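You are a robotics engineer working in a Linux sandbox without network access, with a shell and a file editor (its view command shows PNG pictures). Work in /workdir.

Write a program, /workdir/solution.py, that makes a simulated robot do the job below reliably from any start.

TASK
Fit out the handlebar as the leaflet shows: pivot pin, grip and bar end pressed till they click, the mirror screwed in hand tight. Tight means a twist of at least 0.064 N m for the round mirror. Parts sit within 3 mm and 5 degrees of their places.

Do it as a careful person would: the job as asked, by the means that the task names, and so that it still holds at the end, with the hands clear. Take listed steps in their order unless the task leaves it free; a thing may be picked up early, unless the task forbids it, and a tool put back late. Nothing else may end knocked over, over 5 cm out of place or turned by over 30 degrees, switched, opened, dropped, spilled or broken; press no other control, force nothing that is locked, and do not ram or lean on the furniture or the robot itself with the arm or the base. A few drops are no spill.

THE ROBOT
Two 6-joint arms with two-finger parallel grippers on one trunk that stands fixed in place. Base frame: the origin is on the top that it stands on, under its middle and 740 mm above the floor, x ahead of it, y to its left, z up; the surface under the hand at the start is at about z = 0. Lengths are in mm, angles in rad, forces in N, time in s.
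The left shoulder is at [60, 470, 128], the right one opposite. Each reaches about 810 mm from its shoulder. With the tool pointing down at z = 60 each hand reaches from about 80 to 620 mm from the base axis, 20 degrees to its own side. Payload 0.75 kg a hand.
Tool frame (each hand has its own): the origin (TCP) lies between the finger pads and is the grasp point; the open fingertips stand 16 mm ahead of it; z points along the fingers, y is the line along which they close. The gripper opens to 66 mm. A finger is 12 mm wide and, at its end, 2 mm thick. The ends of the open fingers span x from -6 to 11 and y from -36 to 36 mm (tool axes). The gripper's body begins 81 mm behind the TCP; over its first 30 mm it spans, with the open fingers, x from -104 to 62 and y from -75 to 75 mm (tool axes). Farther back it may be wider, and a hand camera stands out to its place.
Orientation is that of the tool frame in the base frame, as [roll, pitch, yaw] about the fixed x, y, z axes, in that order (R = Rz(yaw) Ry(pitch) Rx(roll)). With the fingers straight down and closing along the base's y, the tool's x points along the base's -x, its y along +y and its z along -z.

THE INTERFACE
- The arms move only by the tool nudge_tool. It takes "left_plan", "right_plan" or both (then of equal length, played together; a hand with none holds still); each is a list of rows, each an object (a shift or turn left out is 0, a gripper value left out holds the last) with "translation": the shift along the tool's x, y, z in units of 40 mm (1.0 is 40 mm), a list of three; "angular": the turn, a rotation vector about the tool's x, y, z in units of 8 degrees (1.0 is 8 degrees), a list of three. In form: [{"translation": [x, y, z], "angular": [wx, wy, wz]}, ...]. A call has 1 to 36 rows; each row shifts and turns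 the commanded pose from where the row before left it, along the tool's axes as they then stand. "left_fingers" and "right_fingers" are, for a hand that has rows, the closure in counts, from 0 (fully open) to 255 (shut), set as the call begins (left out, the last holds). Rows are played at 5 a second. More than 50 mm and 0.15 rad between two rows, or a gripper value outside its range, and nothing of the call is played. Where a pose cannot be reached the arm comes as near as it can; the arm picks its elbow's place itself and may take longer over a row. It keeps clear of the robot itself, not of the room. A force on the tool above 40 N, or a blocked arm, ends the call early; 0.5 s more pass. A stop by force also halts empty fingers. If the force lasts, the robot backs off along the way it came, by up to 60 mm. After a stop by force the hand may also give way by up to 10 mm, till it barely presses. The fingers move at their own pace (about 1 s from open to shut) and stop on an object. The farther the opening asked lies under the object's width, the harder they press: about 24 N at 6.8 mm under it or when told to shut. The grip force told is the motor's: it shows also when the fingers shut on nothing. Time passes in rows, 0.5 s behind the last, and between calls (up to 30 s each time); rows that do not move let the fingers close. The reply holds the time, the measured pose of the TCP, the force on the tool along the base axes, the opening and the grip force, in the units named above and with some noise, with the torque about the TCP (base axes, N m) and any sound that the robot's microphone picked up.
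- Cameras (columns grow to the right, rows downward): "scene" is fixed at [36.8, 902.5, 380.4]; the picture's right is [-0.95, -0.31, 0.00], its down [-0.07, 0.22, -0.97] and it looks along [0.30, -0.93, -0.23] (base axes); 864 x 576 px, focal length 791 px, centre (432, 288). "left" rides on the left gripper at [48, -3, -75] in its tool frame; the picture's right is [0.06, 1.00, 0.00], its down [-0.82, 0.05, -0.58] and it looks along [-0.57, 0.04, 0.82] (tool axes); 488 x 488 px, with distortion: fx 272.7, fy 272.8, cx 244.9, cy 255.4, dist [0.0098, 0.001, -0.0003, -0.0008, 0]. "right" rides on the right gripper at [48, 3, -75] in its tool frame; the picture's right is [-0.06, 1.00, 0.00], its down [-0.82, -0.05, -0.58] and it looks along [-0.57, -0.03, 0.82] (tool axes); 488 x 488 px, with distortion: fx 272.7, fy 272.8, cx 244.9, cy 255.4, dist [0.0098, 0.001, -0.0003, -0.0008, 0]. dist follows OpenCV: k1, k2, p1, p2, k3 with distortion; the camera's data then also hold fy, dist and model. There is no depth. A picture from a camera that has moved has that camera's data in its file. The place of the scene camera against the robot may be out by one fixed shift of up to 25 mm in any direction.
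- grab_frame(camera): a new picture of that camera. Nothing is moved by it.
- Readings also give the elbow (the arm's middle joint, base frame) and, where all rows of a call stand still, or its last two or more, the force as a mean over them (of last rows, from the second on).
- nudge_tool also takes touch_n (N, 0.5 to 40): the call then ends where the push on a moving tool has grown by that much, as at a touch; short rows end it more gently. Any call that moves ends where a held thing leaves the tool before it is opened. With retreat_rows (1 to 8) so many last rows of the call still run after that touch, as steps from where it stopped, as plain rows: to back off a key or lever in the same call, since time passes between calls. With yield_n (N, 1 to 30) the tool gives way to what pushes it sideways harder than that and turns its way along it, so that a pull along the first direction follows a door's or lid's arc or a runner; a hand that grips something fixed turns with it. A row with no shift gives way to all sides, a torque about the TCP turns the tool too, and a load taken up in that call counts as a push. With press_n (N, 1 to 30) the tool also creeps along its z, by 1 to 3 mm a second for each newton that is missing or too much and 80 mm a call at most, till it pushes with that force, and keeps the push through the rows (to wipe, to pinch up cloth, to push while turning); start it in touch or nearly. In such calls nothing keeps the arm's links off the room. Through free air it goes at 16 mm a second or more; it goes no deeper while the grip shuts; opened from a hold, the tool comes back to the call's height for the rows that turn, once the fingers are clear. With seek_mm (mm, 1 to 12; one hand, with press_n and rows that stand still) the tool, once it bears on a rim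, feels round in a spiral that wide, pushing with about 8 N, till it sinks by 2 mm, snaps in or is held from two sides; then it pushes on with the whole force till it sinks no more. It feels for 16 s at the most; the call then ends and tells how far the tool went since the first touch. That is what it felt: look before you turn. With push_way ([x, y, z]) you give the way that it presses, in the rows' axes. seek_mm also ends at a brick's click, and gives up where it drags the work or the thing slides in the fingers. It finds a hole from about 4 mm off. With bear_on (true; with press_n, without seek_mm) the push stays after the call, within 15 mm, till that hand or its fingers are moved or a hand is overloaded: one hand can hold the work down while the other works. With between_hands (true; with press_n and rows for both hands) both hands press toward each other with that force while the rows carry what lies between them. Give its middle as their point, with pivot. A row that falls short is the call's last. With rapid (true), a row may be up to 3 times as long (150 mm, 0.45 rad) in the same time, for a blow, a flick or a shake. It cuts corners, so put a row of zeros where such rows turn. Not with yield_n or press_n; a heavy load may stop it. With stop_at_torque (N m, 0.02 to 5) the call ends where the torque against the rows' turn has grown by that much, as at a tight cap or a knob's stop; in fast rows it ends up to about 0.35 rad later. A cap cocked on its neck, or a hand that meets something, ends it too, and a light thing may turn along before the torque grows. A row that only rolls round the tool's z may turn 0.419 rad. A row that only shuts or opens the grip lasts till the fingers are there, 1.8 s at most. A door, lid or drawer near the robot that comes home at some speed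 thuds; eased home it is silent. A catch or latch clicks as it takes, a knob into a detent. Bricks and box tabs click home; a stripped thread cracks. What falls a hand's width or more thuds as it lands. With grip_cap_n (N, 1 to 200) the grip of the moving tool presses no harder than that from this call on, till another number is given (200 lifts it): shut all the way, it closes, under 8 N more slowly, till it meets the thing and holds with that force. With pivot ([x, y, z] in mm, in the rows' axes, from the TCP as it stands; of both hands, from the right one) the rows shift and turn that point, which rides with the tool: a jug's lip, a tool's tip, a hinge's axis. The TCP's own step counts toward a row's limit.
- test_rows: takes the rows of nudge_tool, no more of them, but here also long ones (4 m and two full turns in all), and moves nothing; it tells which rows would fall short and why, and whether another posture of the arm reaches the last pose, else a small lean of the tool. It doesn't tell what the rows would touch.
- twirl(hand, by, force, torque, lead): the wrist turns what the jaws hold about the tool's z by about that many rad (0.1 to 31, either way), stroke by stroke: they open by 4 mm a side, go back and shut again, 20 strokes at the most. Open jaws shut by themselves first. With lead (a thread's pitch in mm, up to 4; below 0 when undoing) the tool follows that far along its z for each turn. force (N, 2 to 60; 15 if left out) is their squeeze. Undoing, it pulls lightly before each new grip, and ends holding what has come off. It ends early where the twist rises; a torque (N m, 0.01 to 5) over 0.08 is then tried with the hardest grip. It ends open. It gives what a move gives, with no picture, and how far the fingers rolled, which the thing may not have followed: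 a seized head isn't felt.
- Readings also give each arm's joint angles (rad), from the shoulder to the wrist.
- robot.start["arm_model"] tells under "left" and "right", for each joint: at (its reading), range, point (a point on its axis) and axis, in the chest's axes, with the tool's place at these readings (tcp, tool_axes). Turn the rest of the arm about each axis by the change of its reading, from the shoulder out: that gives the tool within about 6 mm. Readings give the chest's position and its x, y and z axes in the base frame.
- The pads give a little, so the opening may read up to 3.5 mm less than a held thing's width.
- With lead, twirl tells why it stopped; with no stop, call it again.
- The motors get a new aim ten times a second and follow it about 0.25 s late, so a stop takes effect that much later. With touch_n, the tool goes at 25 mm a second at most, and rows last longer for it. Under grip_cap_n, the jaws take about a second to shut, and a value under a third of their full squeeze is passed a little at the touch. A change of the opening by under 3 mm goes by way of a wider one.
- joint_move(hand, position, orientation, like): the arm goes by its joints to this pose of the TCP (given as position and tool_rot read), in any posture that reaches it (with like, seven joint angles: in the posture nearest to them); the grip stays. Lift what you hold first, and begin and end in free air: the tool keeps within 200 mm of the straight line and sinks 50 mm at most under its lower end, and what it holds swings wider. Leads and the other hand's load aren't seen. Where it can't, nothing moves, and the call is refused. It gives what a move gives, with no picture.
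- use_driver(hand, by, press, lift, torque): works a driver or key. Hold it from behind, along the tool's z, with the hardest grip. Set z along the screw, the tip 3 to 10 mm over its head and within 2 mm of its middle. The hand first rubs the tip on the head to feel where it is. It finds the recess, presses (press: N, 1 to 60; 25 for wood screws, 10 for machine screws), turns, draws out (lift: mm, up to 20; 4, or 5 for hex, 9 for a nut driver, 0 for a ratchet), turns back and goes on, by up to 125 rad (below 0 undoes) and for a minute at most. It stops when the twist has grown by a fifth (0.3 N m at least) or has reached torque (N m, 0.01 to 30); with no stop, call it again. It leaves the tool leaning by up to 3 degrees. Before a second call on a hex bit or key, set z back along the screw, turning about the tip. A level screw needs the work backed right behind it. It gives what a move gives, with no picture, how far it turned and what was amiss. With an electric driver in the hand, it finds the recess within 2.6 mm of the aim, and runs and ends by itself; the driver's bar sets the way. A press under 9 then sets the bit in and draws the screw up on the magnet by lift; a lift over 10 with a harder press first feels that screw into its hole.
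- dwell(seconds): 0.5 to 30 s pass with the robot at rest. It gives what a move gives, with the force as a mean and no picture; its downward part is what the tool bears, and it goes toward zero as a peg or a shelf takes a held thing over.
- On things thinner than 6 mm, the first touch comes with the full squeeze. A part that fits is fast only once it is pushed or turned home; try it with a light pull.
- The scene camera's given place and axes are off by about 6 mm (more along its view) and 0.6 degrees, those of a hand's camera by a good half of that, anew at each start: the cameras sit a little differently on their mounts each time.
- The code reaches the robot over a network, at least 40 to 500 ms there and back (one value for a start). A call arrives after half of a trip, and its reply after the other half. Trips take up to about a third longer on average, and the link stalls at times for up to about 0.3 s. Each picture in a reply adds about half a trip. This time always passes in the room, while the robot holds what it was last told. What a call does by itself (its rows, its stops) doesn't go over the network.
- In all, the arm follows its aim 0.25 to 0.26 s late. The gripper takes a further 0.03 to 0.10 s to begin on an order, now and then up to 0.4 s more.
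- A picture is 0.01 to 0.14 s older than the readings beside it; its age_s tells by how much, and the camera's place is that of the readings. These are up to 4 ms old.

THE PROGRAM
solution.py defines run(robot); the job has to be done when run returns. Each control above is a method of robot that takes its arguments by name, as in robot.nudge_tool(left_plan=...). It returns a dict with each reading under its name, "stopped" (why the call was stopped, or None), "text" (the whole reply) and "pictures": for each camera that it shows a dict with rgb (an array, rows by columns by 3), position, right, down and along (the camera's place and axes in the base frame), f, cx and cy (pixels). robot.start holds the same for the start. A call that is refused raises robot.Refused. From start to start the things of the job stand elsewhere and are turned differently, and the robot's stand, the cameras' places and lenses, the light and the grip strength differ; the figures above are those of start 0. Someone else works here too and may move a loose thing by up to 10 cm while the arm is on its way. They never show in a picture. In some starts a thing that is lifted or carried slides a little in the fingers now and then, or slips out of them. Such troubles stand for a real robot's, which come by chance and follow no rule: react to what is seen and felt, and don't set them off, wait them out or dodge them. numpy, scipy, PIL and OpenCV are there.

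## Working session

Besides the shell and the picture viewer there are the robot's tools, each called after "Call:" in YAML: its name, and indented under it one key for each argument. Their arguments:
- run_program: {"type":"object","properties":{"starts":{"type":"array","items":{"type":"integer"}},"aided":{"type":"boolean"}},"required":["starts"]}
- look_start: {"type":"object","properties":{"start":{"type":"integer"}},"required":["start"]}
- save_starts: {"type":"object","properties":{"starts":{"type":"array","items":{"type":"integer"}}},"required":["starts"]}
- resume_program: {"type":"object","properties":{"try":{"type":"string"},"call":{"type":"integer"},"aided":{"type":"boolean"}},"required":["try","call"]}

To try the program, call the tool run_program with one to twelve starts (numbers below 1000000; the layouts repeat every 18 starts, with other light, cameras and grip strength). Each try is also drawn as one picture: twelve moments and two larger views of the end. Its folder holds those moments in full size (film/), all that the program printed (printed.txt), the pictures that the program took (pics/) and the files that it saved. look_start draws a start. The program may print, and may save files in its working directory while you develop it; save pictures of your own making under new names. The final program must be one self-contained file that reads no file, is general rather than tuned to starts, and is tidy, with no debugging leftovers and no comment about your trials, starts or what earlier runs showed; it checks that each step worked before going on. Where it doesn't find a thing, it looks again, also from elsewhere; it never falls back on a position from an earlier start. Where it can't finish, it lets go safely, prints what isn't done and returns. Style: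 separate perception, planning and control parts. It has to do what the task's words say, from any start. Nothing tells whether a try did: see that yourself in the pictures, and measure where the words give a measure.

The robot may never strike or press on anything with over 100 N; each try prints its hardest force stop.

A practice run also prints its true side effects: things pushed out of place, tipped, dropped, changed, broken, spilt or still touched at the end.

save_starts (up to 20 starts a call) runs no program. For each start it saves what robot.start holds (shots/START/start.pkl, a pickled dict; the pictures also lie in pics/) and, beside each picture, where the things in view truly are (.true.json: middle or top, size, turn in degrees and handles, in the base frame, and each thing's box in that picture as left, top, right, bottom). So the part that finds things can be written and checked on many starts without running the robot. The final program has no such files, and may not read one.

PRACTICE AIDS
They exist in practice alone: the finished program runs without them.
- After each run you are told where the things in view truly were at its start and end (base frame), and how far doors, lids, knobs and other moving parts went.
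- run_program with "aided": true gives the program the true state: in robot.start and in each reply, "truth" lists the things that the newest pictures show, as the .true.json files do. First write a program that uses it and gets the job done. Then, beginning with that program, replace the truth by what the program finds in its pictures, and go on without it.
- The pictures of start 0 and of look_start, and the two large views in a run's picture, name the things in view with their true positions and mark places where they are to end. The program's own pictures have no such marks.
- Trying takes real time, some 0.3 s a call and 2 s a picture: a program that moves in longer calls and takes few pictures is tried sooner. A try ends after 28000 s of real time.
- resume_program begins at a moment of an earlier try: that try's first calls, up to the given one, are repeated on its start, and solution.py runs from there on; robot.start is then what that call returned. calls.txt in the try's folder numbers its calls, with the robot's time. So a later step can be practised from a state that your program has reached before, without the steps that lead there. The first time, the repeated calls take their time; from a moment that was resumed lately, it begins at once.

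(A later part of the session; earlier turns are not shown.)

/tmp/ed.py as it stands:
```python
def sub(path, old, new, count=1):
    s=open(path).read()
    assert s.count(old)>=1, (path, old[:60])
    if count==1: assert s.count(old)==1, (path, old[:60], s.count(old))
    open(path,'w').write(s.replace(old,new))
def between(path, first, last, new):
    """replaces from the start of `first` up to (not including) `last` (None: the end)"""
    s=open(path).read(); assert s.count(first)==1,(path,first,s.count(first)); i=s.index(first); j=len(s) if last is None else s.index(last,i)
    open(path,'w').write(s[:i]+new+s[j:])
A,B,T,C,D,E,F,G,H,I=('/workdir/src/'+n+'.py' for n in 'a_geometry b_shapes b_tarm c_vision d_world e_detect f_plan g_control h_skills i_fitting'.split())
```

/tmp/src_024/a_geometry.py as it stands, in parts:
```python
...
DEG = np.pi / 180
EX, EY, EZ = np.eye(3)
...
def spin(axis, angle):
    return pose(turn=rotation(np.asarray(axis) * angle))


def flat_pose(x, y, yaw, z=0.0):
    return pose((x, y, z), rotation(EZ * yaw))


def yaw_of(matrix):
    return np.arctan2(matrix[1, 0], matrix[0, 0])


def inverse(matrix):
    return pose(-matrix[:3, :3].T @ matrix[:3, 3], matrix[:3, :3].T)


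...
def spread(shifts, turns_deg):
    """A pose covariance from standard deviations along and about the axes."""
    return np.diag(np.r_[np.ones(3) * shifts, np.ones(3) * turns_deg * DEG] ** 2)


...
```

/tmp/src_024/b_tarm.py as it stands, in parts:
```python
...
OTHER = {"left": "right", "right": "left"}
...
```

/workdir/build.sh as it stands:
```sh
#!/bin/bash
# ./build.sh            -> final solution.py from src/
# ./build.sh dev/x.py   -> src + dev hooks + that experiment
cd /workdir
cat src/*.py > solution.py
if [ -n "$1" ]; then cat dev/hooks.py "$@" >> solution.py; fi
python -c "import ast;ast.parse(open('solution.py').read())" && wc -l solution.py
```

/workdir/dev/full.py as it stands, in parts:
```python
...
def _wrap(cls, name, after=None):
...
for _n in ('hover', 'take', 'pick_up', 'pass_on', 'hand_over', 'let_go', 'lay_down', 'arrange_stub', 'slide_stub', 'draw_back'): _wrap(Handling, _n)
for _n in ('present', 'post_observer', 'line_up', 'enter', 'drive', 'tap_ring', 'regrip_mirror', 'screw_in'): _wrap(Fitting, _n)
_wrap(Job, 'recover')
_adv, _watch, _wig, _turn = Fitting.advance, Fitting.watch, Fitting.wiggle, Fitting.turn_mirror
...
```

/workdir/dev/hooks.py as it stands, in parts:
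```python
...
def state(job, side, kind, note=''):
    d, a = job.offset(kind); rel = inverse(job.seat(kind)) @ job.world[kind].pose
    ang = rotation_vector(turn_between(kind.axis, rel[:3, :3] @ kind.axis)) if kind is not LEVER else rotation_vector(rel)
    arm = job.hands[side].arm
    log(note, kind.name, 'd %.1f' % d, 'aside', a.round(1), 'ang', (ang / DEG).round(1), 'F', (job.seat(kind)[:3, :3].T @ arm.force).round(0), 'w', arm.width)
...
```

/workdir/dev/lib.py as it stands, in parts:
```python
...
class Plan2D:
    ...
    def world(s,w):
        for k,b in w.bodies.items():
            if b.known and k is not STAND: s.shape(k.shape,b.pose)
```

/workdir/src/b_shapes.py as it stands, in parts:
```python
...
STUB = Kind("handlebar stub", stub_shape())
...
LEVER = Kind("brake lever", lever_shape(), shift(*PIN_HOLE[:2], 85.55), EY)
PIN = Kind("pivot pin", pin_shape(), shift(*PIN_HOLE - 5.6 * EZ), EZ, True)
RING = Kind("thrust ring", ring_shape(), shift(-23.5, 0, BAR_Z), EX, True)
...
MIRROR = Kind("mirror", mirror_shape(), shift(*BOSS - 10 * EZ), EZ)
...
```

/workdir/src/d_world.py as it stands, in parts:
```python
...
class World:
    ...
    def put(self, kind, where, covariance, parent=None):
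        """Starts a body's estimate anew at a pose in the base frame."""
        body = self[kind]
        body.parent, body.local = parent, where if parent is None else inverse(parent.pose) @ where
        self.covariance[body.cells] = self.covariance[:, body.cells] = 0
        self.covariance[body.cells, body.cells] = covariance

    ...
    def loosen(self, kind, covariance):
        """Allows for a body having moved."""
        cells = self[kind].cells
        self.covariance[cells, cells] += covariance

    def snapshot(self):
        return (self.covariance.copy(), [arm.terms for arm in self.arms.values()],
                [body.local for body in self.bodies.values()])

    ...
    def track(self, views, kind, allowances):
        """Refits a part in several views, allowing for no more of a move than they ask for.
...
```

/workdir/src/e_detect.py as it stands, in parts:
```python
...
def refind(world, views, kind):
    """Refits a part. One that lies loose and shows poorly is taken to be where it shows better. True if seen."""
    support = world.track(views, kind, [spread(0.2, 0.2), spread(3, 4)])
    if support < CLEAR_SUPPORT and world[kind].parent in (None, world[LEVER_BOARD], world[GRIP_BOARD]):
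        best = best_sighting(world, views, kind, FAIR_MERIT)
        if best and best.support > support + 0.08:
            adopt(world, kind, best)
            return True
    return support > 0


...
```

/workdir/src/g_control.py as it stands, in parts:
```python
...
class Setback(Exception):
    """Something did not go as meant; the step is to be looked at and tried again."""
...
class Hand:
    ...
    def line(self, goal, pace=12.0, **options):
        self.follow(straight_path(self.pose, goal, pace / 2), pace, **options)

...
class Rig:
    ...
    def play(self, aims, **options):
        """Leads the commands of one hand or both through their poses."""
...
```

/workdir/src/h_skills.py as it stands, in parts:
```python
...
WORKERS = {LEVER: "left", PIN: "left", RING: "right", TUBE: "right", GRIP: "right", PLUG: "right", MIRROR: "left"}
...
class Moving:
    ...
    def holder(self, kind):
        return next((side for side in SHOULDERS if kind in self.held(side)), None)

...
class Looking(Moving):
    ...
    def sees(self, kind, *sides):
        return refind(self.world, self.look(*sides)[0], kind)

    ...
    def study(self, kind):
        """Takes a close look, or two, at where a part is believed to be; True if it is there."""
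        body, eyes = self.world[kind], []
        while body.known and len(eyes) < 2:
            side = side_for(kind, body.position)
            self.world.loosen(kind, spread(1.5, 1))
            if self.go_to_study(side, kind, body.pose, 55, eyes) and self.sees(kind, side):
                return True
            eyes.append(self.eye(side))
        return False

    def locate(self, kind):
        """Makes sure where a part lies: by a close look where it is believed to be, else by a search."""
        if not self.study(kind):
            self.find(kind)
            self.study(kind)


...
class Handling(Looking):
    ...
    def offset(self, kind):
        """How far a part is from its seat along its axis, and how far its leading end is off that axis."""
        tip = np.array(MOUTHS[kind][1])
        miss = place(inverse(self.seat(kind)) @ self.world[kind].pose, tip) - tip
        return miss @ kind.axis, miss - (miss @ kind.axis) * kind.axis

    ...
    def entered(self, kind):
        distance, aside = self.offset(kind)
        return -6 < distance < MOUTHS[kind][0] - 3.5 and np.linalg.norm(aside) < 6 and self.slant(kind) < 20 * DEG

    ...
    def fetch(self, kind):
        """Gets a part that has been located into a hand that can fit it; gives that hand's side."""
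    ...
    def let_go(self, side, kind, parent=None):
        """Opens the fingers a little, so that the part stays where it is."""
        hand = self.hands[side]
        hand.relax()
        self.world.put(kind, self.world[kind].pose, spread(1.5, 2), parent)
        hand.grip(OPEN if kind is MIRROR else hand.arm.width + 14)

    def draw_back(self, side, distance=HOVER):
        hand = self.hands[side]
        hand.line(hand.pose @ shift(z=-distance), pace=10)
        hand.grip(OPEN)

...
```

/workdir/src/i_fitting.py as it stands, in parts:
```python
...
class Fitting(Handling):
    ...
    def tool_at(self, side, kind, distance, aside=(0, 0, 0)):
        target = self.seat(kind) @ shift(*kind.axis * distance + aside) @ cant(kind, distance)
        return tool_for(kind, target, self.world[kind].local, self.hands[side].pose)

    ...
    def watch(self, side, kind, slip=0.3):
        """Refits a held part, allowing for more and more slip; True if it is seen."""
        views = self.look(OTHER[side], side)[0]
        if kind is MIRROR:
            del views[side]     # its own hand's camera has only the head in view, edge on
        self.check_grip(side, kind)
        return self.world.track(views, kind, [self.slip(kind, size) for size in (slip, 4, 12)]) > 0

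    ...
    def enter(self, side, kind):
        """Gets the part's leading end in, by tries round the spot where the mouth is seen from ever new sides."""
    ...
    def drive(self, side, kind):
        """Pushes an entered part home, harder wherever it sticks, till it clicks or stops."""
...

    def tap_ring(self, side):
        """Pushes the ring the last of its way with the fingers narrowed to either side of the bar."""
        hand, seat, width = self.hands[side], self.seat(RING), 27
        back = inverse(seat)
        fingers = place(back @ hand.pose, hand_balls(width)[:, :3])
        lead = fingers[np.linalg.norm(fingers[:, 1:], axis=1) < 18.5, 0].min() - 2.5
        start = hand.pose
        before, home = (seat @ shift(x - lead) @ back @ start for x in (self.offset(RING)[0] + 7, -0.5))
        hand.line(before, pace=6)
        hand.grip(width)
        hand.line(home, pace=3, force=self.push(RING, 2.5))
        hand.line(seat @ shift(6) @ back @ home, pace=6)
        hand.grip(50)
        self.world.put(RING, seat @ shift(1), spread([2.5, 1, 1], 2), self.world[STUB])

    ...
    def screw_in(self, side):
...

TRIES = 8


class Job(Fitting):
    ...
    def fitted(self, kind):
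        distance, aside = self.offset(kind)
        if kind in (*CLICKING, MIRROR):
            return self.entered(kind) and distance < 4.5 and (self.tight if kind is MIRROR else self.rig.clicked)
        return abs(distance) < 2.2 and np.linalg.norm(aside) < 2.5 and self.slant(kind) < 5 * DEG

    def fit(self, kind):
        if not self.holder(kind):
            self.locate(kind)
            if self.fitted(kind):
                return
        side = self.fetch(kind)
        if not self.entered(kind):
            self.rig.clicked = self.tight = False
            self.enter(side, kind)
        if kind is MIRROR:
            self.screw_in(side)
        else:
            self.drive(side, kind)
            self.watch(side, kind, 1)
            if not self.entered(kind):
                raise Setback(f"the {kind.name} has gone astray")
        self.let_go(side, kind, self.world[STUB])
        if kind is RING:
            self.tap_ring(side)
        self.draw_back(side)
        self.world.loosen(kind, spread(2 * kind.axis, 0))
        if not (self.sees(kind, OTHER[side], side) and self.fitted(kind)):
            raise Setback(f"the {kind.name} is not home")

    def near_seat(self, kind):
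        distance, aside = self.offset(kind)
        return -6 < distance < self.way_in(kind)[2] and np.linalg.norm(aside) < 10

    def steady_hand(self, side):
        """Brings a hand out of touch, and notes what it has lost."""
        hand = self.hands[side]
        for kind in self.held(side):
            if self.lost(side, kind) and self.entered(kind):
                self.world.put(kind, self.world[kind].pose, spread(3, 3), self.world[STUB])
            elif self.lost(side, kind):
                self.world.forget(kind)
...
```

```bash
cd /workdir; cp -r src /tmp/src_025; sed -n 150,187p src/e_detect.py; grep -n "def flat_pose" -A4 src/a_geometry.py;  grep -n "def spread" -A5 src/a_geometry.py; grep -n "def yaw_of" -A3 src/a_geometry.py
```

```text
    bare.covers = []
    rows = arm.sensitivity(len(world.covariance))
    spots = [(score, spot, rest) for rest in RESTS[kind] for score, spot in proposals(view, kind, rest)]
    spots.sort(key=lambda entry: -entry[0])
    spots = [entry for entry in spots[:6] if entry[0] >= max(0.3, 0.65 * spots[0][0])]
    if kind in HOLDERS:
        board, where = HOLDERS[kind]
        x, y, z = where[:3, 3]
        spots.append((0.8, world[board].pose @ shift(x, y), lying(z, height_doubt=1.5, tilt_doubt=2)))
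    for score, spot, rest in spots:
        guess, sight = spot @ rest.pose, unit(place(inverse(spot), view.camera[:3, 3]) - EZ * rest.level)
        doubt = carried(rows @ world.covariance @ rows.T, inverse(arm.pose) @ guess) + rest.covariance(50, 30)
        on_ray = spread(3.5, [45, 45, 3])
        on_ray[:3, :3] += 50 ** 2 * np.outer(sight, sight)
        doubt = np.linalg.inv(np.linalg.inv(doubt) + np.linalg.inv(carried(on_ray, rest.pose)))
        fit = fit_pose(shape, view, guess, doubt)
        shown = min(1.5 * fit.count / max(len(outline(shape, fit.pose, bare)), 1), 1)
        merit = fit.support * shown * np.sqrt(likeness(shape, view, fit.pose) * min(score, 1))
        found.append(Sighting(merit, fit.support, view, side, rest, spot, fit.pose))
    return sorted(found, key=lambda sighting: -sighting.merit)


def adopt(world, kind, sighting):
    """Starts the estimate of a thing at a sighting."""
    rest = sighting.rest
    world.put(kind, sighting.spot @ rest.pose, rest.covariance(50, 20 if rest.swing else 1))
    world.observe(sighting.view, sighting.side, kind, sighting.pose)
    for part, (board, where) in HOLDERS.items():
        if board is kind and not world[part].known:
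            world.put(part, world[kind].pose @ where, spread(1, 0.7), world[kind])


def best_sighting(world, views, kind, least):
    """The most likely place of a thing in some views, if it has that much merit."""
    found = [sighting for side, view in views.items() for sighting in sightings(world, view, side, kind)]
    return max((sighting for sighting in found if sighting.merit >= least), key=lambda s: s.merit, default=None)


48:def flat_pose(x, y, yaw, z=0.0):
49-    return pose((x, y, z), rotation(EZ * yaw))
50-
51-
52-def yaw_of(matrix):
94:def spread(shifts, turns_deg):
95-    """A pose covariance from standard deviations along and about the axes."""
96-    return np.diag(np.r_[np.ones(3) * shifts, np.ones(3) * turns_deg * DEG] ** 2)
97-
98-
99-def carrier(frame):
52:def yaw_of(matrix):
53-    return np.arctan2(matrix[1, 0], matrix[0, 0])
54-
55-
```

```bash
cd /workdir; python - <<'EOF'
exec(open('/tmp/ed.py').read())
sub(D,'''    def snapshot(self):''','''    def play(self, kind, size, degrees):
        """The covariance of a part's having moved by about so much; the lever in its slot can only do so flat."""
        slotted = kind is LEVER and self[kind].parent is self[STUB]
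        return (flat_spread if slotted else spread)(size, degrees)

    def snapshot(self):''')
sub(E,'''    support = world.track(views, kind, [spread(0.2, 0.2), spread(3, 4)])''','''    support = world.track(views, kind, [world.play(kind, 0.2, 0.2), world.play(kind, 3, 4)])''')
sub(H,'''            self.world.loosen(kind, spread(1.5, 1))
''','''            self.world.loosen(kind, self.world.play(kind, 1.5, 1))
''')
sub(I,'''    def tap_ring(self, side):''','''    def nestle_lever(self, side):
        """Pushes the lever into the corner of its slot, where its hole lies under that for the pin."""
        corner = self.seat(LEVER)[:3, :3] @ -(EX + EY)
        self.hands[side].line(self.tool_at(side, LEVER, -0.5, -EX), pace=2, force=2 * corner)

    def hang_lever(self):
        """Takes the lever to droop in its slot, as deep and turned as far as it was last known."""
        seat = self.seat(LEVER)
        known = inverse(seat) @ self.world[LEVER].pose
        hanging = flat_pose(*known[:2, 3], yaw_of(known), -0.3) @ spin(EY, 2 * DEG)
        self.world.put(LEVER, seat @ hanging, spread([1, 1, 0.3], [0.8, 0.6, 1.5]), self.world[STUB])

    def tap_ring(self, side):''')
between(I,'''    def fit(self, kind):''','''    def near_seat(self, kind):''','''    def fit(self, kind):
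        if not self.holder(kind):
            self.locate(kind)
            if self.fitted(kind):
                return
            if kind is PIN and self.entered(PIN) and self.offset(PIN)[0] > PIN_ON_LEVER:
                self.put_in(LEVER)
                self.locate(PIN)
        self.put_in(kind)

    def put_in(self, kind):
        side = self.fetch(kind)
        if not self.entered(kind):
            self.rig.clicked = self.tight = False
            self.enter(side, kind)
        if kind is MIRROR:
            self.screw_in(side)
        else:
            self.drive(side, kind)
            if kind is LEVER:
                self.nestle_lever(side)
            self.watch(side, kind, 1)
            if not self.entered(kind):
                raise Setback(f"the {kind.name} has gone astray")
        self.let_go(side, kind, self.world[STUB])
        if kind is LEVER:
            self.hang_lever()
        if kind is RING:
            self.tap_ring(side)
        self.draw_back(side)
        self.world.loosen(kind, spread(2 * kind.axis, 0))
        if not (self.sees(kind, OTHER[side], side) and self.fitted(kind)):
            raise Setback(f"the {kind.name} is not home")

''')
sub(I,'''TRIES = 8
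''','''TRIES = 8
PIN_ON_LEVER = 11.0     # a pin that stands higher than this over its seat has missed the lever's hole
''')
EOF
sed -i "s/'drive', 'tap_ring',/'drive', 'nestle_lever', 'tap_ring',/" dev/full.py
cat >> /tmp/patch.txt <<'EOF'
EOF
python - <<'EOF'
p='/workdir/dev/full.py'; s=open(p).read()
s=s.replace("_wrap(Job, 'recover')","_wrap(Job, 'recover'); _wrap(Job, 'put_in', lambda self, r, kind: state(self, WORKERS[kind], kind, 'put in')); _wrap(Fitting, 'nestle_lever', lambda self, r, side: state(self, side, LEVER, 'nestled'))")
s=s.replace("'drive', 'nestle_lever', 'tap_ring',","'drive', 'tap_ring',")
open(p,'w').write(s)
EOF
cat src/f_plan.py | sed -n 236,366p
```

```text
def vantages(target, distances, flattest):
    """Camera poses all round a point: for each place, many ways to turn the camera roughly toward it."""
    places = itertools.product(distances, range(flattest, 90, 11), range(0, 360, 18))
    distance, height, bearing = np.array(list(places)).T
    upright = Rotation.from_euler("ZX", np.c_[bearing, -90 - height], degrees=True).as_matrix()
    angles = np.random.default_rng(0).uniform((-180, -30, -22), (180, -2, 22), (40 * len(upright), 3))
    cameras = np.tile(np.eye(4), (len(upright), 40, 1, 1))
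    askew = Rotation.from_euler("ZXY", angles, degrees=True).as_matrix().reshape(-1, 40, 3, 3)
    cameras[..., :3, :3] = upright[:, None] @ askew
    cameras[..., :3, 3] = (target - distance[:, None] * upright[..., 2])[:, None]
    return cameras.reshape(-1, 4, 4)


def framing_cost(cameras, points):
    """The cost of points that lie off the middle of the picture, outside it or behind the open fingers."""
    local = (points - cameras[:, None, :3, 3]) @ cameras[:, :3, :3]
    u, v = np.abs(local[..., 0] / local[..., 2]), local[..., 1] / local[..., 2]
    lost = (u > 0.75) | (np.abs(v) > 0.78) | (v > -0.28) & (u > 0.28)
    return 3 * lost.mean(axis=1) + 2 * (u.mean(axis=1) ** 2 + (v.mean(axis=1) + 0.28) ** 2)


def plan_vantage(arm, points, distances, solids, covers, height=55, unlike=()):
    """A tool pose from which the camera sees the points, from about that height and from a new side."""
    target = points.mean(axis=0)
    cameras = vantages(target, distances, min(height, 25) - 10)
    cameras = cameras[np.isfinite(strain(arm.side, cameras @ inverse(arm.mount)))]
    eyes, tools = cameras[:, :3, 3], cameras @ inverse(arm.mount)
    ranges = np.linalg.norm(eyes - target, axis=1)
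    ways = (eyes - target) / ranges[:, None]
    costs = ((np.arcsin(ways[:, 2]) / DEG - height) / 30) ** 2 + (ranges / distances[0] - 1) * 1.5
    costs += 0.15 * np.abs(solve_joints(arm.side, tools) - arm.joints) @ (1, 1, 1, 0.5, 0.5, 0.5)
    costs += framing_cost(cameras, points) + sum(3 * (ways @ unit(eye - target)) ** 4 for eye in unlike)
    places, index = np.unique(eyes.round(1), axis=0, return_inverse=True)
    costs += 5 * np.array([hidden_from(eye, points, covers).mean() for eye in places])[index.ravel()]
    best = choose(arm.side, tools[:, None], costs, hand_balls(OPEN), solids, TRANSIT_GAP, 30)
    return best and tools[best[0]]


def plan_mating(side, kind, seat, in_hand, distances, width, solids, least):
    """The roll of a held part that lets it go to its seat from those distances, and the cost; or None."""
    if kind is MIRROR and in_hand[2, 2] > -0.9:
        return None
    ends = seat @ rolls(kind, 1 if kind is LEVER else 24)
    options = np.stack([ends @ shift(*kind.axis * distance) @ inverse(in_hand) for distance in distances], axis=1)
    best = choose(side, options, np.zeros(len(ends)), hand_balls(round(width)), solids, least, ample=4)
    return best and (ends[best[0]], best[1])


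def approaches(kind, options, count):
    """The tool poses on the way in, in a part's frame, and the cost, for holds at each roll of a round part."""
    turns = rolls(kind, count if kind.round else 1)
    tools = (turns @ np.array([hold.tool for hold in options])[:, None]).reshape(-1, 1, 4, 4)
    backs = np.array([shift(z=-back) for back in (0, 4, 12, HOVER)])
    return tools @ backs, np.repeat([hold.cost for hold in options], len(turns))


def plan_pick(side, kind, where, options, solids, tried=()):
    """The best of some holds for taking a part, rather unlike the tool poses tried before; or None."""
    where = shift(z=max(-place(where, part_points(kind))[:, 2].min(), 0)) @ where
    best = None
    for width, (spare, extra) in itertools.product({hold.width for hold in options}, ((18, 0), (9, 0.3))):
        tools, costs = approaches(kind, [hold for hold in options if hold.width == width], 72)
        for tool in tried:
            differences = (where @ tools[:, 0] - tool)[:, :3] * (50, 50, 50, 1)
            costs = costs + 0.4 * (np.linalg.norm(differences, axis=(1, 2)) < 14)
        balls = np.vstack([hand_balls(round(width)), hand_balls(round(width + spare))])
        found = choose(side, where @ tools, costs + extra, balls, solids, -2.2, 3)
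        if found and (not best or found[1] < best.cost):
            best = Hold(tools[found[0], 0], found[1], width, width + spare)
    return best


def plan_transfer(kind, in_hand, tools, costs, takers, solids_at):
    """The best of many tool poses at which a held part is left for one of the takers (side: holds), or None."""
    found = []
    for side, options in takers.items():
        if options:
            reaches, hold_costs = approaches(kind, options, 18)
            tips = hand_balls(round(options[0].width))[::3]
            for tool, cost in zip(tools, costs):
                ways = tool @ in_hand @ reaches[:, ::3]
                totals = (hold_costs + strain(side, ways).max(axis=1))[lowest(ways[:, 0], tips) > -2]
                found.append((cost + totals.min(initial=np.inf), side, tool))
    for cost, side, tool in sorted(found, key=lambda option: option[0])[:25]:
        if np.isfinite(cost) and plan_pick(side, kind, tool @ in_hand, takers[side], solids_at(tool)):
            return tool
    return None


def plan_lay_down(side, kind, in_hand, width, solids, takers=None):
    """A tool pose that rests a held part on free mat, in reach of one of the takers if any are given; or None."""
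    turns = rolls(kind, 12 if kind.round else 1)
    resting = np.array([rest.pose @ turn for rest in RESTS[kind] if rest.steady for turn in turns])
    resting[:, 2, 3] -= [place(where, part_points(kind))[:, 2].min() - 1 for where in resting]
    spots = itertools.product(range(130, 500, 50), range(-400, 401, 50), np.arange(8) * np.pi / 4)
    tools = (np.array([flat_pose(*spot) for spot in spots])[:, None] @ resting @ inverse(in_hand)).reshape(-1, 4, 4)
    costs = strain(side, tools) + strain(side, shift(z=LIFT) @ tools)
    costs += np.linalg.norm(tools[:, :2, 3] - (300, 0.3 * SHOULDERS[side][1]), axis=1) / 150
    balls = hand_balls(round(width) + 14)
    some = np.flatnonzero(np.isfinite(costs) & (lowest(tools, balls) > -1.5))
    some = np.random.default_rng(0).permutation(some)[:1500]
    if len(some):
        lifted = [(shape, shift(z=FAR) @ where) for shape, where in solids]
        some = some[clearances(side, shift(z=FAR) @ tools[some], with_part(balls, kind, in_hand), lifted) > 18]
    if not len(some):
        return None
    if takers is None:
        return tools[some[costs[some].argmin()]]
    return plan_transfer(kind, in_hand, tools[some], costs[some] / 2, takers, lambda tool: solids)


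def plan_offer(side, kind, in_hand, width, solids, options):
    """A tool pose at which a part is held out in the air, and those of some holds that the other hand may use."""
    aloft = shift(z=1000)
    giver, balls = [(gripper_shape(round(width)), aloft), (HAND_CAMERA, aloft)], hand_balls(round(width) + 18)
    options = [hold for hold in options if not kind.round
               and gaps_to(giver, place(aloft @ in_hand @ hold.tool, balls[:, :3]), balls[:, 3]).min() > 8]
    random = np.random.default_rng(0)
    tools = np.tile(np.eye(4), (6000, 1, 1))
    tools[:, :3, :3] = Rotation.from_quat(random.normal(size=(len(tools), 4))).as_matrix()
    tools[:, :3, 3] = random.uniform((230, -100, 200), (400, 100, 330), (len(tools), 3))
    costs = strain(side, tools) + strain(side, tools @ shift(z=-HOVER))
    some = np.flatnonzero(np.isfinite(costs))
    some = some[clearances(side, tools[some], with_part(balls, kind, in_hand), solids) > 25]
    goal = plan_transfer(kind, in_hand, tools[some], costs[some] / 2, {OTHER[side]: options},
                         lambda tool: solids + arm_solids(side, tool, width))
    return goal, options
```

```bash
cd /workdir; ./build.sh; python dev/names.py <(cat src/*.py) | head -20; awk 'length>120' solution.py | wc -l; head -30 solution.py; cat dev/dryall.sh
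```

```text
2666 solution.py
unused local inward in box
unused local z in prism
unused local paint in bent_rod
unused local options in bent_rod
unused local angles in bent_rod
unused local without in solids
unused local total in template
unused local inner in likeness
unused local world in best_sighting
unused local kind in best_sighting
unused local spacing in joint_path
unused local overlap in pinches
unused local width in pinches
unused local tilts in pinches
unused local best_tilt in pinches
unused local flip_costs in pinches
unused local turn in pinches
unused local pad in pinches
unused local turn in lever_holds
unused local points in lever_holds
0
"""Fit out a handlebar: lever, pivot pin, thrust ring, throttle tube, grip, bar end, mirror.

Lengths are in mm and angles in rad unless a name says otherwise. Poses are 4 x 4 matrices.
"""
import copy
import functools
import itertools
from dataclasses import dataclass, replace

import cv2
import numpy as np
from scipy import fft
from scipy.spatial import ConvexHull
from scipy.spatial.transform import Rotation

# ======================================================================================
# Geometry
# ======================================================================================

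DEG = np.pi / 180
EX, EY, EZ = np.eye(3)


def rotation(vector):
    return cv2.Rodrigues(np.asarray(vector, float).reshape(3, 1))[0]


def rotation_vector(matrix):
    return Rotation.from_matrix(matrix[:3, :3]).as_rotvec()

export OMP_NUM_THREADS=1; cd /workdir
python dev/dry.py $1 0 1 2 3 4 5 6 7 8 > /tmp/a.txt 2>&1 &
python dev/dry.py $1 9 10 11 12 13 14 15 16 17 > /tmp/b.txt 2>&1; wait; cat /tmp/a.txt /tmp/b.txt | cut -c1-260
```

Call:
run_program:
  starts: [30,32]
  aided: false

```text
start 30: the program ran to its end; ended at 1237 s after 626 calls; force stops 0; side effects: none; picture: runs/026_start30/film.png
truly, at the start (base frame, mm): handlebar stub middle [350.0, -8.0, 57.0], turned 95.0 degrees; brake lever middle [255.0, 261.0, 15.0], turned -24.0 degrees; blue thrust ring middle [178.0, -352.0, 30.0], turned -42.0 degrees; throttle tube middle [265.0, -394.0, 31.0], turned -60.0 degrees; hand grip middle [347.0, -375.0, 35.0], turned 111.0 degrees; red bar end middle [200.0, -452.0, 29.0], turned 102.0 degrees; round mirror middle [387.0, 295.0, 95.0], turned -92.0 degrees; grip board middle [284.0, -390.0, 12.0], turned -78.0 degrees; lever board middle [301.0, 298.0, 17.0], turned -92.0 degrees; teal t-shirt middle [213.0, 732.0, 40.0], its own corners (two of the hem, then the upper outer ends) [[278.0, 752.0, 6.0], [266.0, 762.0, 6.0], [298.0, 727.0, 5.0], [249.0, 847.0, 44.0]], the middle of its top edge [165.0, 764.0, 80.0], 12% lying open; washing basket middle [343.0, 734.0, 43.0], turned -90.0 degrees; teal t-shirt middle [465.0, 742.0, 38.0], its own corners (two of the hem, then the upper outer ends) [[337.0, 791.0, 6.0], [407.0, 634.0, 6.0], [484.0, 661.0, 18.0], [428.0, 795.0, 5.0]], the middle of its top edge [508.0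, 660.0, 8.0], 13% lying open
truly, at the end (base frame, mm): handlebar stub middle [267.0, -12.0, 57.0], turned -93.0 degrees; brake lever middle [317.0, -15.0, 83.0], turned -94.0 degrees; blue thrust ring middle [268.0, 12.0, 85.0], turned -3.0 degrees; throttle tube middle [265.0, -51.0, 85.0], turned -3.0 degrees; pivot pin middle [307.0, 58.0, 90.0], turned 53.0 degrees; hand grip middle [265.0, -55.0, 85.0], turned 177.0 degrees; red bar end middle [262.0, -112.0, 85.0], turned -1.0 degrees; round mirror middle [270.0, 62.0, 185.0], turned 96.0 degrees; grip board middle [289.0, -389.0, 12.0], turned -78.0 degrees; lever board middle [301.0, 298.0, 17.0], turned -92.0 degrees; teal t-shirt middle [213.0, 732.0, 40.0], its own corners (two of the hem, then the upper outer ends) [[278.0, 752.0, 6.0], [266.0, 762.0, 6.0], [298.0, 727.0, 5.0], [249.0, 847.0, 44.0]], the middle of its top edge [165.0, 764.0, 80.0], 12% lying open; washing basket middle [343.0, 734.0, 43.0], turned -90.0 degrees
The handlebar is fitted out.

start 32: the program ran to its end; ended at 879 s after 516 calls; force stops 0; side effects: none; picture: runs/026_start32/film.png
truly, at the start (base frame, mm): handlebar stub middle [273.0, -34.0, 57.0], turned -140.0 degrees; blue thrust ring middle [197.0, -340.0, 30.0], turned -53.0 degrees; throttle tube middle [273.0, -398.0, 31.0], turned -72.0 degrees; pivot pin middle [452.0, 204.0, 26.0], turned 78.0 degrees; hand grip middle [358.0, -396.0, 35.0], turned 99.0 degrees; red bar end middle [199.0, -442.0, 29.0], turned 91.0 degrees; round mirror middle [403.0, 282.0, 95.0], turned -88.0 degrees; grip board middle [293.0, -398.0, 12.0], turned -89.0 degrees; lever board middle [317.0, 279.0, 17.0], turned -88.0 degrees; handlebar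 leaflet middle [579.0, -122.0, 133.0], turned -91.0 degrees; teal t-shirt middle [465.0, 742.0, 38.0], its own corners (two of the hem, then the upper outer ends) [[337.0, 791.0, 6.0], [407.0, 634.0, 6.0], [484.0, 661.0, 18.0], [428.0, 795.0, 5.0]], the middle of its top edge [508.0, 660.0, 8.0], 13% lying open; washing basket middle [343.0, 734.0, 43.0], turned -90.0 degrees; teal t-shirt middle [213.0, 732.0, 40.0], its own corners (two of the hem, then the upper outer ends) [[278.0, 752.0, 6.0], [266.0, 762.0, 6.0], [298.0, 727.0, 5.0], [249.0, 847.0, 44.0]], the middle of its top edge [165.0, 764.0, 80.0], 12% lying open
truly, at the end (base frame, mm): handlebar stub middle [252.0, -11.0, 57.0], turned -90.0 degrees; brake lever middle [302.0, -11.0, 83.0], turned -90.0 degrees; blue thrust ring middle [252.0, 13.0, 85.0], turned 0.0 degrees; throttle tube middle [252.0, -49.0, 85.0], turned 179.0 degrees; pivot pin middle [288.0, 62.0, 90.0], turned 103.0 degrees; hand grip middle [252.0, -54.0, 85.0], turned 173.0 degrees; red bar end middle [252.0, -111.0, 85.0], turned 1.0 degrees; round mirror middle [251.0, 63.0, 185.0], turned 92.0 degrees; grip board middle [295.0, -398.0, 12.0], turned -89.0 degrees; lever board middle [317.0, 279.0, 17.0], turned -88.0 degrees; handlebar leaflet middle [579.0, -122.0, 133.0], turned -91.0 degrees; teal t-shirt middle [213.0, 732.0, 40.0], its own corners (two of the hem, then the upper outer ends) [[278.0, 752.0, 6.0], [266.0, 762.0, 6.0], [298.0, 727.0, 5.0], [249.0, 847.0, 44.0]], the middle of its top edge [165.0, 764.0, 80.0], 12% lying open; washing basket middle [343.0, 734.0, 43.0], turned -90.0 degrees
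The handlebar is fitted out.
```

View /workdir/runs/026_start30/film.png

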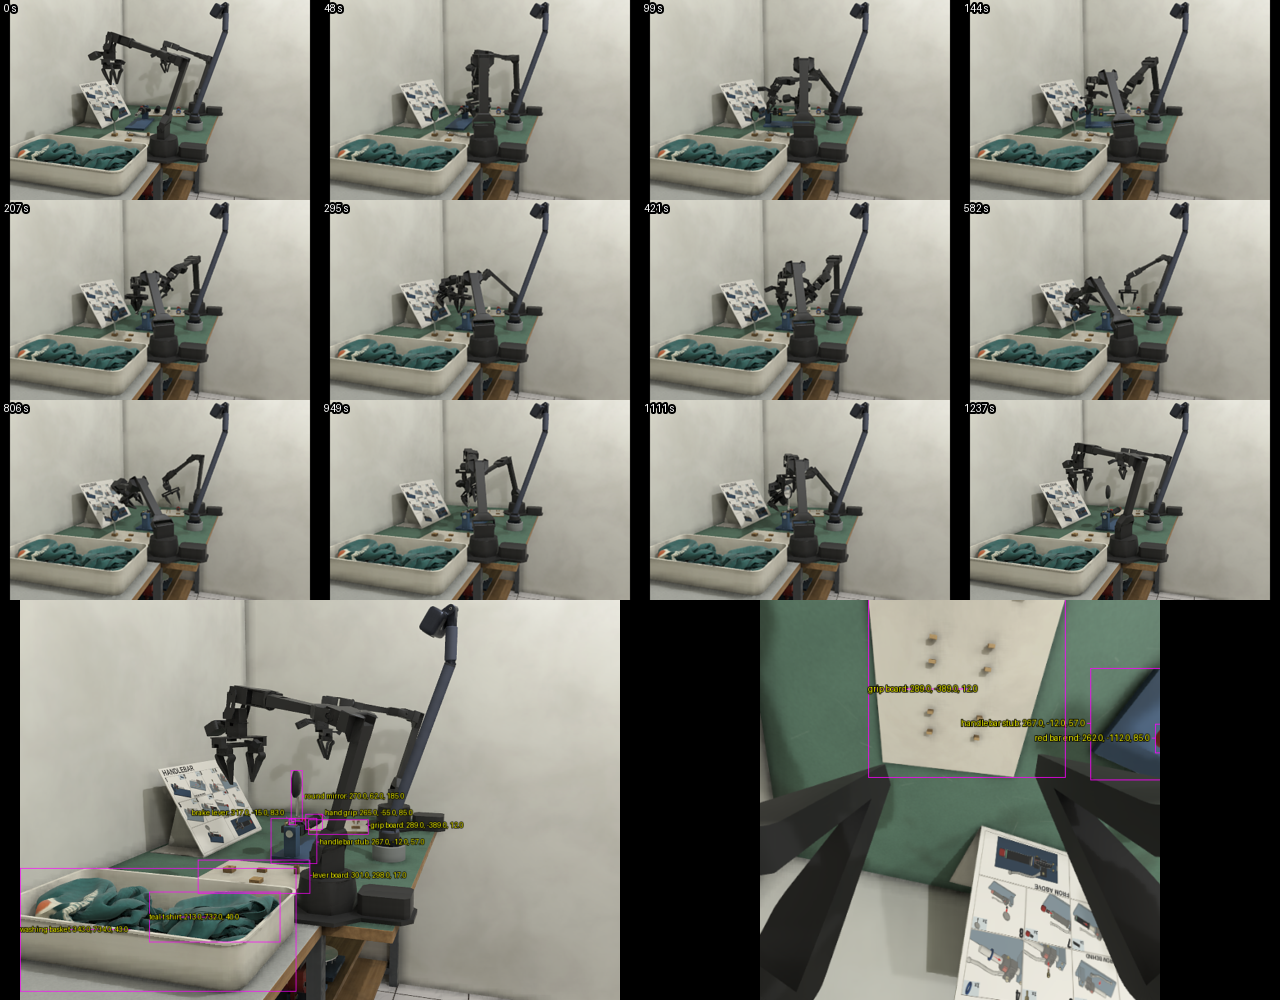

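```bash
cd /workdir; ls runs/026_start30; cat runs/026_start30/printed.txt | tail -5; head -3 runs/026_start30/calls.txt | cut -c1-200
```

```text
calls.txt
film
film.png
pics
printed.txt
solution.py
The handlebar is fitted out.
1 1.3 s joint_move
2 3.9 s nudge_tool
3 5.0 s joint_move
```

```bash
cd /workdir; cp solution.py /tmp/clean_026.py; ./build.sh dev/full.py
```

```text
2814 solution.py
```

Call:
run_program:
  starts: [36,37,38,39,40,41,42,43,44,45,46,47]
  aided: true

```text
start 36: the program ran to its end; ended at 1082 s after 592 calls; force stops 0; side effects: none; picture: runs/027_start36/film.png
truly, at the start (base frame, mm): handlebar stub middle [308.0, -34.0, 57.0], turned 89.0 degrees; brake lever middle [171.0, 174.0, 6.0], turned 118.0 degrees; blue thrust ring middle [230.0, -299.0, 30.0], turned -61.0 degrees; throttle tube middle [297.0, -367.0, 31.0], turned -80.0 degrees; pivot pin middle [323.0, 168.0, 17.0], turned 3.0 degrees; hand grip middle [381.0, -376.0, 35.0], turned 91.0 degrees; red bar end middle [217.0, -400.0, 29.0], turned 83.0 degrees; round mirror middle [384.0, 302.0, 95.0], turned -77.0 degrees; grip board middle [317.0, -370.0, 12.0], turned -97.0 degrees; lever board middle [300.0, 283.0, 17.0], turned -77.0 degrees; teal t-shirt middle [465.0, 742.0, 38.0], its own corners (two of the hem, then the upper outer ends) [[337.0, 791.0, 6.0], [407.0, 634.0, 6.0], [484.0, 661.0, 18.0], [428.0, 795.0, 5.0]], the middle of its top edge [508.0, 660.0, 8.0], 13% lying open; washing basket middle [343.0, 734.0, 43.0], turned -90.0 degrees; teal t-shirt middle [213.0, 732.0, 40.0], its own corners (two of the hem, then the upper outer ends) [[278.0, 752.0, 6.0], [266.0, 762.0, 6.0], [298.0, 727.0, 5.0], [249.0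, 847.0, 44.0]], the middle of its top edge [165.0, 764.0, 80.0], 12% lying open
truly, at the end (base frame, mm): handlebar stub middle [254.0, -40.0, 57.0], turned -75.0 degrees; brake lever middle [302.0, -28.0, 83.0], turned -76.0 degrees; blue thrust ring middle [248.0, -17.0, 85.0], turned -165.0 degrees; throttle tube middle [264.0, -77.0, 85.0], turned -168.0 degrees; pivot pin middle [270.0, 39.0, 91.0], turned 63.0 degrees; hand grip middle [265.0, -81.0, 85.0], turned -175.0 degrees; red bar end middle [279.0, -137.0, 85.0], turned 18.0 degrees; round mirror middle [234.0, 32.0, 185.0], turned 89.0 degrees; grip board middle [320.0, -370.0, 12.0], turned -97.0 degrees; lever board middle [300.0, 284.0, 17.0], turned -77.0 degrees; teal t-shirt middle [213.0, 732.0, 40.0], its own corners (two of the hem, then the upper outer ends) [[278.0, 752.0, 6.0], [266.0, 762.0, 6.0], [298.0, 727.0, 5.0], [249.0, 847.0, 44.0]], the middle of its top edge [165.0, 764.0, 80.0], 12% lying open; washing basket middle [343.0, 734.0, 43.0], turned -90.0 degrees
[12] STEP find the stub and the boards True sim 22 s cpu 12 s
[24] STEP find the loose parts True sim 54 s cpu 27 s
[65] STEP turn the stub to the arms True sim 152 s cpu 37 s
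[126] wiggle brake lever
[148] wiggle brake lever
[165] STEP fit the brake lever True sim 331 s cpu 70 s
[165]   TRUE brake lever [-0.1 49.7 83. ] yaw 0.0 tilt 2 stub [254.0, -40.0, 57.0] -75.0
[198] REPLY nudge_tool ['heard: snap']
[208] STEP fit the pivot pin True sim 396 s cpu 81 s
[208]   TRUE pivot pin [-72.2  35.9  91. ] yaw 138.0 tilt 1 stub [254.0, -40.0, 57.0] -75.0
[265] STEP fit the thrust ring True sim 494 s cpu 96 s
[265]   TRUE blue thrust ring [-23.8   0.2  85. ] yaw -86.0 tilt 90 stub [254.0, -40.0, 57.0] -75.0
[319] STEP fit the throttle tube True sim 586 s cpu 112 s
[319]   TRUE throttle tube [38.3  0.1 85. ] yaw 90.0 tilt 90 stub [254.0, -40.0, 57.0] -75.0
[374] REPLY nudge_tool ['heard: snap']
[384] STEP fit the hand grip True sim 689 s cpu 127 s
[384]   TRUE hand grip [43.4 -0.2 85. ] yaw 255.0 tilt 90 stub [254.0, -40.0, 57.0] -75.0
[428] REPLY nudge_tool ['heard: snap']
[438] STEP fit the bar end True sim 772 s cpu 140 s
[438]   TRUE red bar end [100.2  -1.   85. ] yaw 96.0 tilt 92 stub [254.0, -40.0, 57.0] -75.0
[587] STEP fit the mirror True sim 1059 s cpu 166 s
[587]   TRUE round mirror [-74.7  -0.7 185. ] yaw 164.0 tilt 0 stub [254.0, -40.0, 57.0] -75.0
[590] STEP check the lever True sim 1070 s cpu 170 s
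[592] STEP clear the hands True sim 1081 s cpu 171 s
The handlebar is fitted out.

start 37: the program ran to its end; ended at 1095 s after 570 calls; force stops 0; side effects: none; picture: runs/027_start37/film.png
truly, at the start (base frame, mm): handlebar stub middle [270.0, -20.0, 57.0], turned 126.0 degrees; brake lever middle [154.0, 292.0, 12.0], turned 21.0 degrees; blue thrust ring middle [199.0, -270.0, 30.0], turned -62.0 degrees; throttle tube middle [265.0, -340.0, 31.0], turned -81.0 degrees; pivot pin middle [300.0, 403.0, 26.0], turned 30.0 degrees; hand grip middle [349.0, -351.0, 35.0], turned 90.0 degrees; red bar end middle [185.0, -371.0, 29.0], turned 82.0 degrees; round mirror middle [342.0, 315.0, 95.0], turned -84.0 degrees; grip board middle [285.0, -343.0, 12.0], turned -98.0 degrees; lever board middle [257.0, 305.0, 17.0], turned -84.0 degrees; teal t-shirt middle [415.0, 792.0, 38.0], its own corners (two of the hem, then the upper outer ends) [[287.0, 841.0, 6.0], [357.0, 684.0, 6.0], [434.0, 711.0, 18.0], [378.0, 845.0, 5.0]], the middle of its top edge [458.0, 710.0, 8.0], 13% lying open; handlebar leaflet middle [556.0, 44.0, 133.0], turned -85.0 degrees; washing basket middle [293.0, 784.0, 43.0], turned -90.0 degrees
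truly, at the end (base frame, mm): handlebar stub middle [259.0, -8.0, 57.0], turned -97.0 degrees; brake lever middle [308.0, -14.0, 83.0], turned -98.0 degrees; blue thrust ring middle [262.0, 16.0, 85.0], turned 173.0 degrees; throttle tube middle [254.0, -46.0, 85.0], turned 170.0 degrees; pivot pin middle [303.0, 59.0, 90.0], turned -128.0 degrees; hand grip middle [253.0, -50.0, 85.0], turned 167.0 degrees; red bar end middle [246.0, -107.0, 85.0], turned -5.0 degrees; round mirror middle [267.0, 66.0, 185.0], turned 93.0 degrees; grip board middle [286.0, -343.0, 12.0], turned -98.0 degrees; lever board middle [257.0, 305.0, 17.0], turned -84.0 degrees
[12] STEP find the stub and the boards True sim 22 s cpu 13 s
[24] STEP find the loose parts True sim 53 s cpu 26 s
[46] STEP turn the stub to the arms True sim 115 s cpu 32 s
fit the brake lever: no way to take the brake lever
fit the brake lever: no way to take the brake lever
fit the brake lever: no way to take the brake lever
fit the brake lever: no way to take the brake lever
[130] STEP fit the brake lever True sim 287 s cpu 81 s
[130]   TRUE brake lever [-0.1 50.4 83. ] yaw 0.0 tilt 2 stub [259.0, -8.0, 57.0] -97.0
[179] REPLY nudge_tool ['heard: snap']
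[189] STEP fit the pivot pin True sim 384 s cpu 97 s
[189]   TRUE pivot pin [-71.9  35.5  90. ] yaw -31.0 tilt 0 stub [259.0, -8.0, 57.0] -97.0
[247] STEP fit the thrust ring True sim 495 s cpu 119 s
[247]   TRUE blue thrust ring [-23.2   0.2  85. ] yaw 269.0 tilt 90 stub [259.0, -8.0, 57.0] -97.0
[300] STEP fit the throttle tube True sim 596 s cpu 138 s
[300]   TRUE throttle tube [38.3 -0.3 85. ] yaw 90.0 tilt 90 stub [259.0, -8.0, 57.0] -97.0
[347] REPLY nudge_tool ['heard: snap']
[357] STEP fit the hand grip True sim 690 s cpu 154 s
[357]   TRUE hand grip [42.4 -0.8 85. ] yaw 262.0 tilt 90 stub [259.0, -8.0, 57.0] -97.0
[387] wiggle bar end
[399] REPLY nudge_tool ['heard: snap']
[409] STEP fit the bar end True sim 769 s cpu 170 s
[409]   TRUE red bar end [99.8 -0.8 85. ] yaw 93.0 tilt 91 stub [259.0, -8.0, 57.0] -97.0
[565] STEP fit the mirror True sim 1065 s cpu 199 s
[565]   TRUE round mirror [-74.4  -1.1 185. ] yaw 190.0 tilt 0 stub [259.0, -8.0, 57.0] -97.0
[568] STEP check the lever True sim 1078 s cpu 203 s
[570] STEP clear the hands True sim 1094 s cpu 204 s
The handlebar is fitted out.

start 38: the program ran to its end; ended at 1191 s after 565 calls; force stops 0; side effects: none; picture: runs/027_start38/film.png
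truly, at the start (base frame, mm): handlebar stub middle [389.0, -33.0, 57.0], turned -172.0 degrees; brake lever middle [231.0, 328.0, 12.0], turned 179.0 degrees; blue thrust ring middle [303.0, -232.0, 30.0], turned -73.0 degrees; throttle tube middle [355.0, -312.0, 31.0], turned -91.0 degrees; pivot pin middle [267.0, 144.0, 17.0], turned -106.0 degrees; hand grip middle [436.0, -338.0, 35.0], turned 80.0 degrees; red bar end middle [271.0, -329.0, 29.0], turned 72.0 degrees; round mirror middle [462.0, 322.0, 95.0], turned -93.0 degrees; grip board middle [374.0, -319.0, 12.0], turned -108.0 degrees; lever board middle [376.0, 326.0, 17.0], turned -93.0 degrees; handlebar leaflet middle [668.0, 3.0, 133.0], turned -88.0 degrees
truly, at the end (base frame, mm): handlebar stub middle [243.0, -13.0, 57.0], turned -87.0 degrees; brake lever middle [291.0, -11.0, 83.0], turned -89.0 degrees; blue thrust ring middle [241.0, 11.0, 85.0], turned -177.0 degrees; throttle tube middle [244.0, -51.0, 85.0], turned 5.0 degrees; pivot pin middle [275.0, 61.0, 91.0], turned -30.0 degrees; hand grip middle [245.0, -56.0, 85.0], turned 12.0 degrees; red bar end middle [248.0, -113.0, 85.0], turned 22.0 degrees; round mirror middle [238.0, 61.0, 185.0], turned 92.0 degrees; lever board middle [376.0, 326.0, 17.0], turned -93.0 degrees; grip board middle [374.0, -319.0, 12.0], turned -108.0 degrees
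[19] STEP find the stub and the boards True sim 43 s cpu 15 s
[34] STEP find the loose parts True sim 81 s cpu 31 s
[77] STEP turn the stub to the arms True sim 186 s cpu 40 s
[128] STEP fit the brake lever True sim 286 s cpu 57 s
[128]   TRUE brake lever [ 0.6 50.  83. ] yaw -1.0 tilt 2 stub [242.0, -13.0, 57.0] -87.0
[158] wiggle pivot pin
[185] REPLY nudge_tool ['heard: snap']
[195] STEP fit the pivot pin True sim 432 s cpu 79 s
[195]   TRUE pivot pin [-72.2  36.8  91. ] yaw 57.0 tilt 1 stub [242.0, -13.0, 57.0] -87.0
[252] STEP fit the thrust ring True sim 542 s cpu 95 s
[252]   TRUE blue thrust ring [-23.    0.2  85. ] yaw -84.0 tilt 89 stub [242.0, -13.0, 57.0] -87.0
[306] STEP fit the throttle tube True sim 638 s cpu 112 s
[306]   TRUE throttle tube [38.1  0.  85. ] yaw 90.0 tilt 90 stub [242.0, -13.0, 57.0] -87.0
[355] REPLY nudge_tool ['heard: snap']
[365] STEP fit the hand grip True sim 737 s cpu 127 s
[365]   TRUE hand grip [43.  -0.3 85. ] yaw 107.0 tilt 90 stub [242.0, -13.0, 57.0] -87.0
[406] REPLY nudge_tool ['heard: snap']
[416] STEP fit the bar end True sim 832 s cpu 141 s
[416]   TRUE red bar end [100.1  -0.2  85. ] yaw 109.0 tilt 90 stub [242.0, -13.0, 57.0] -87.0
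[559] STEP fit the mirror True sim 1156 s cpu 173 s
[559]   TRUE round mirror [-74.2  -1.1 185. ] yaw 179.0 tilt 0 stub [243.0, -13.0, 57.0] -87.0
[563] STEP check the lever True sim 1174 s cpu 177 s
[565] STEP clear the hands True sim 1191 s cpu 178 s
The handlebar is fitted out.

start 39: the program ran to its end; ended at 1146 s after 545 calls; force stops 0; side effects: none; picture: runs/027_start39/film.png
truly, at the start (base frame, mm): handlebar stub middle [291.0, -20.0, 57.0], turned -164.0 degrees; brake lever middle [160.0, 159.0, 6.0], turned -169.0 degrees; blue thrust ring middle [229.0, -300.0, 30.0], turned -50.0 degrees; throttle tube middle [309.0, -353.0, 31.0], turned -68.0 degrees; pivot pin middle [193.0, 236.0, 17.0], turned -119.0 degrees; hand grip middle [393.0, -345.0, 35.0], turned 103.0 degrees; red bar end middle [237.0, -402.0, 29.0], turned 95.0 degrees; round mirror middle [415.0, 339.0, 95.0], turned -84.0 degrees; grip board middle [329.0, -352.0, 12.0], turned -85.0 degrees; handlebar leaflet middle [598.0, 33.0, 133.0], turned -90.0 degrees; lever board middle [329.0, 330.0, 17.0], turned -84.0 degrees
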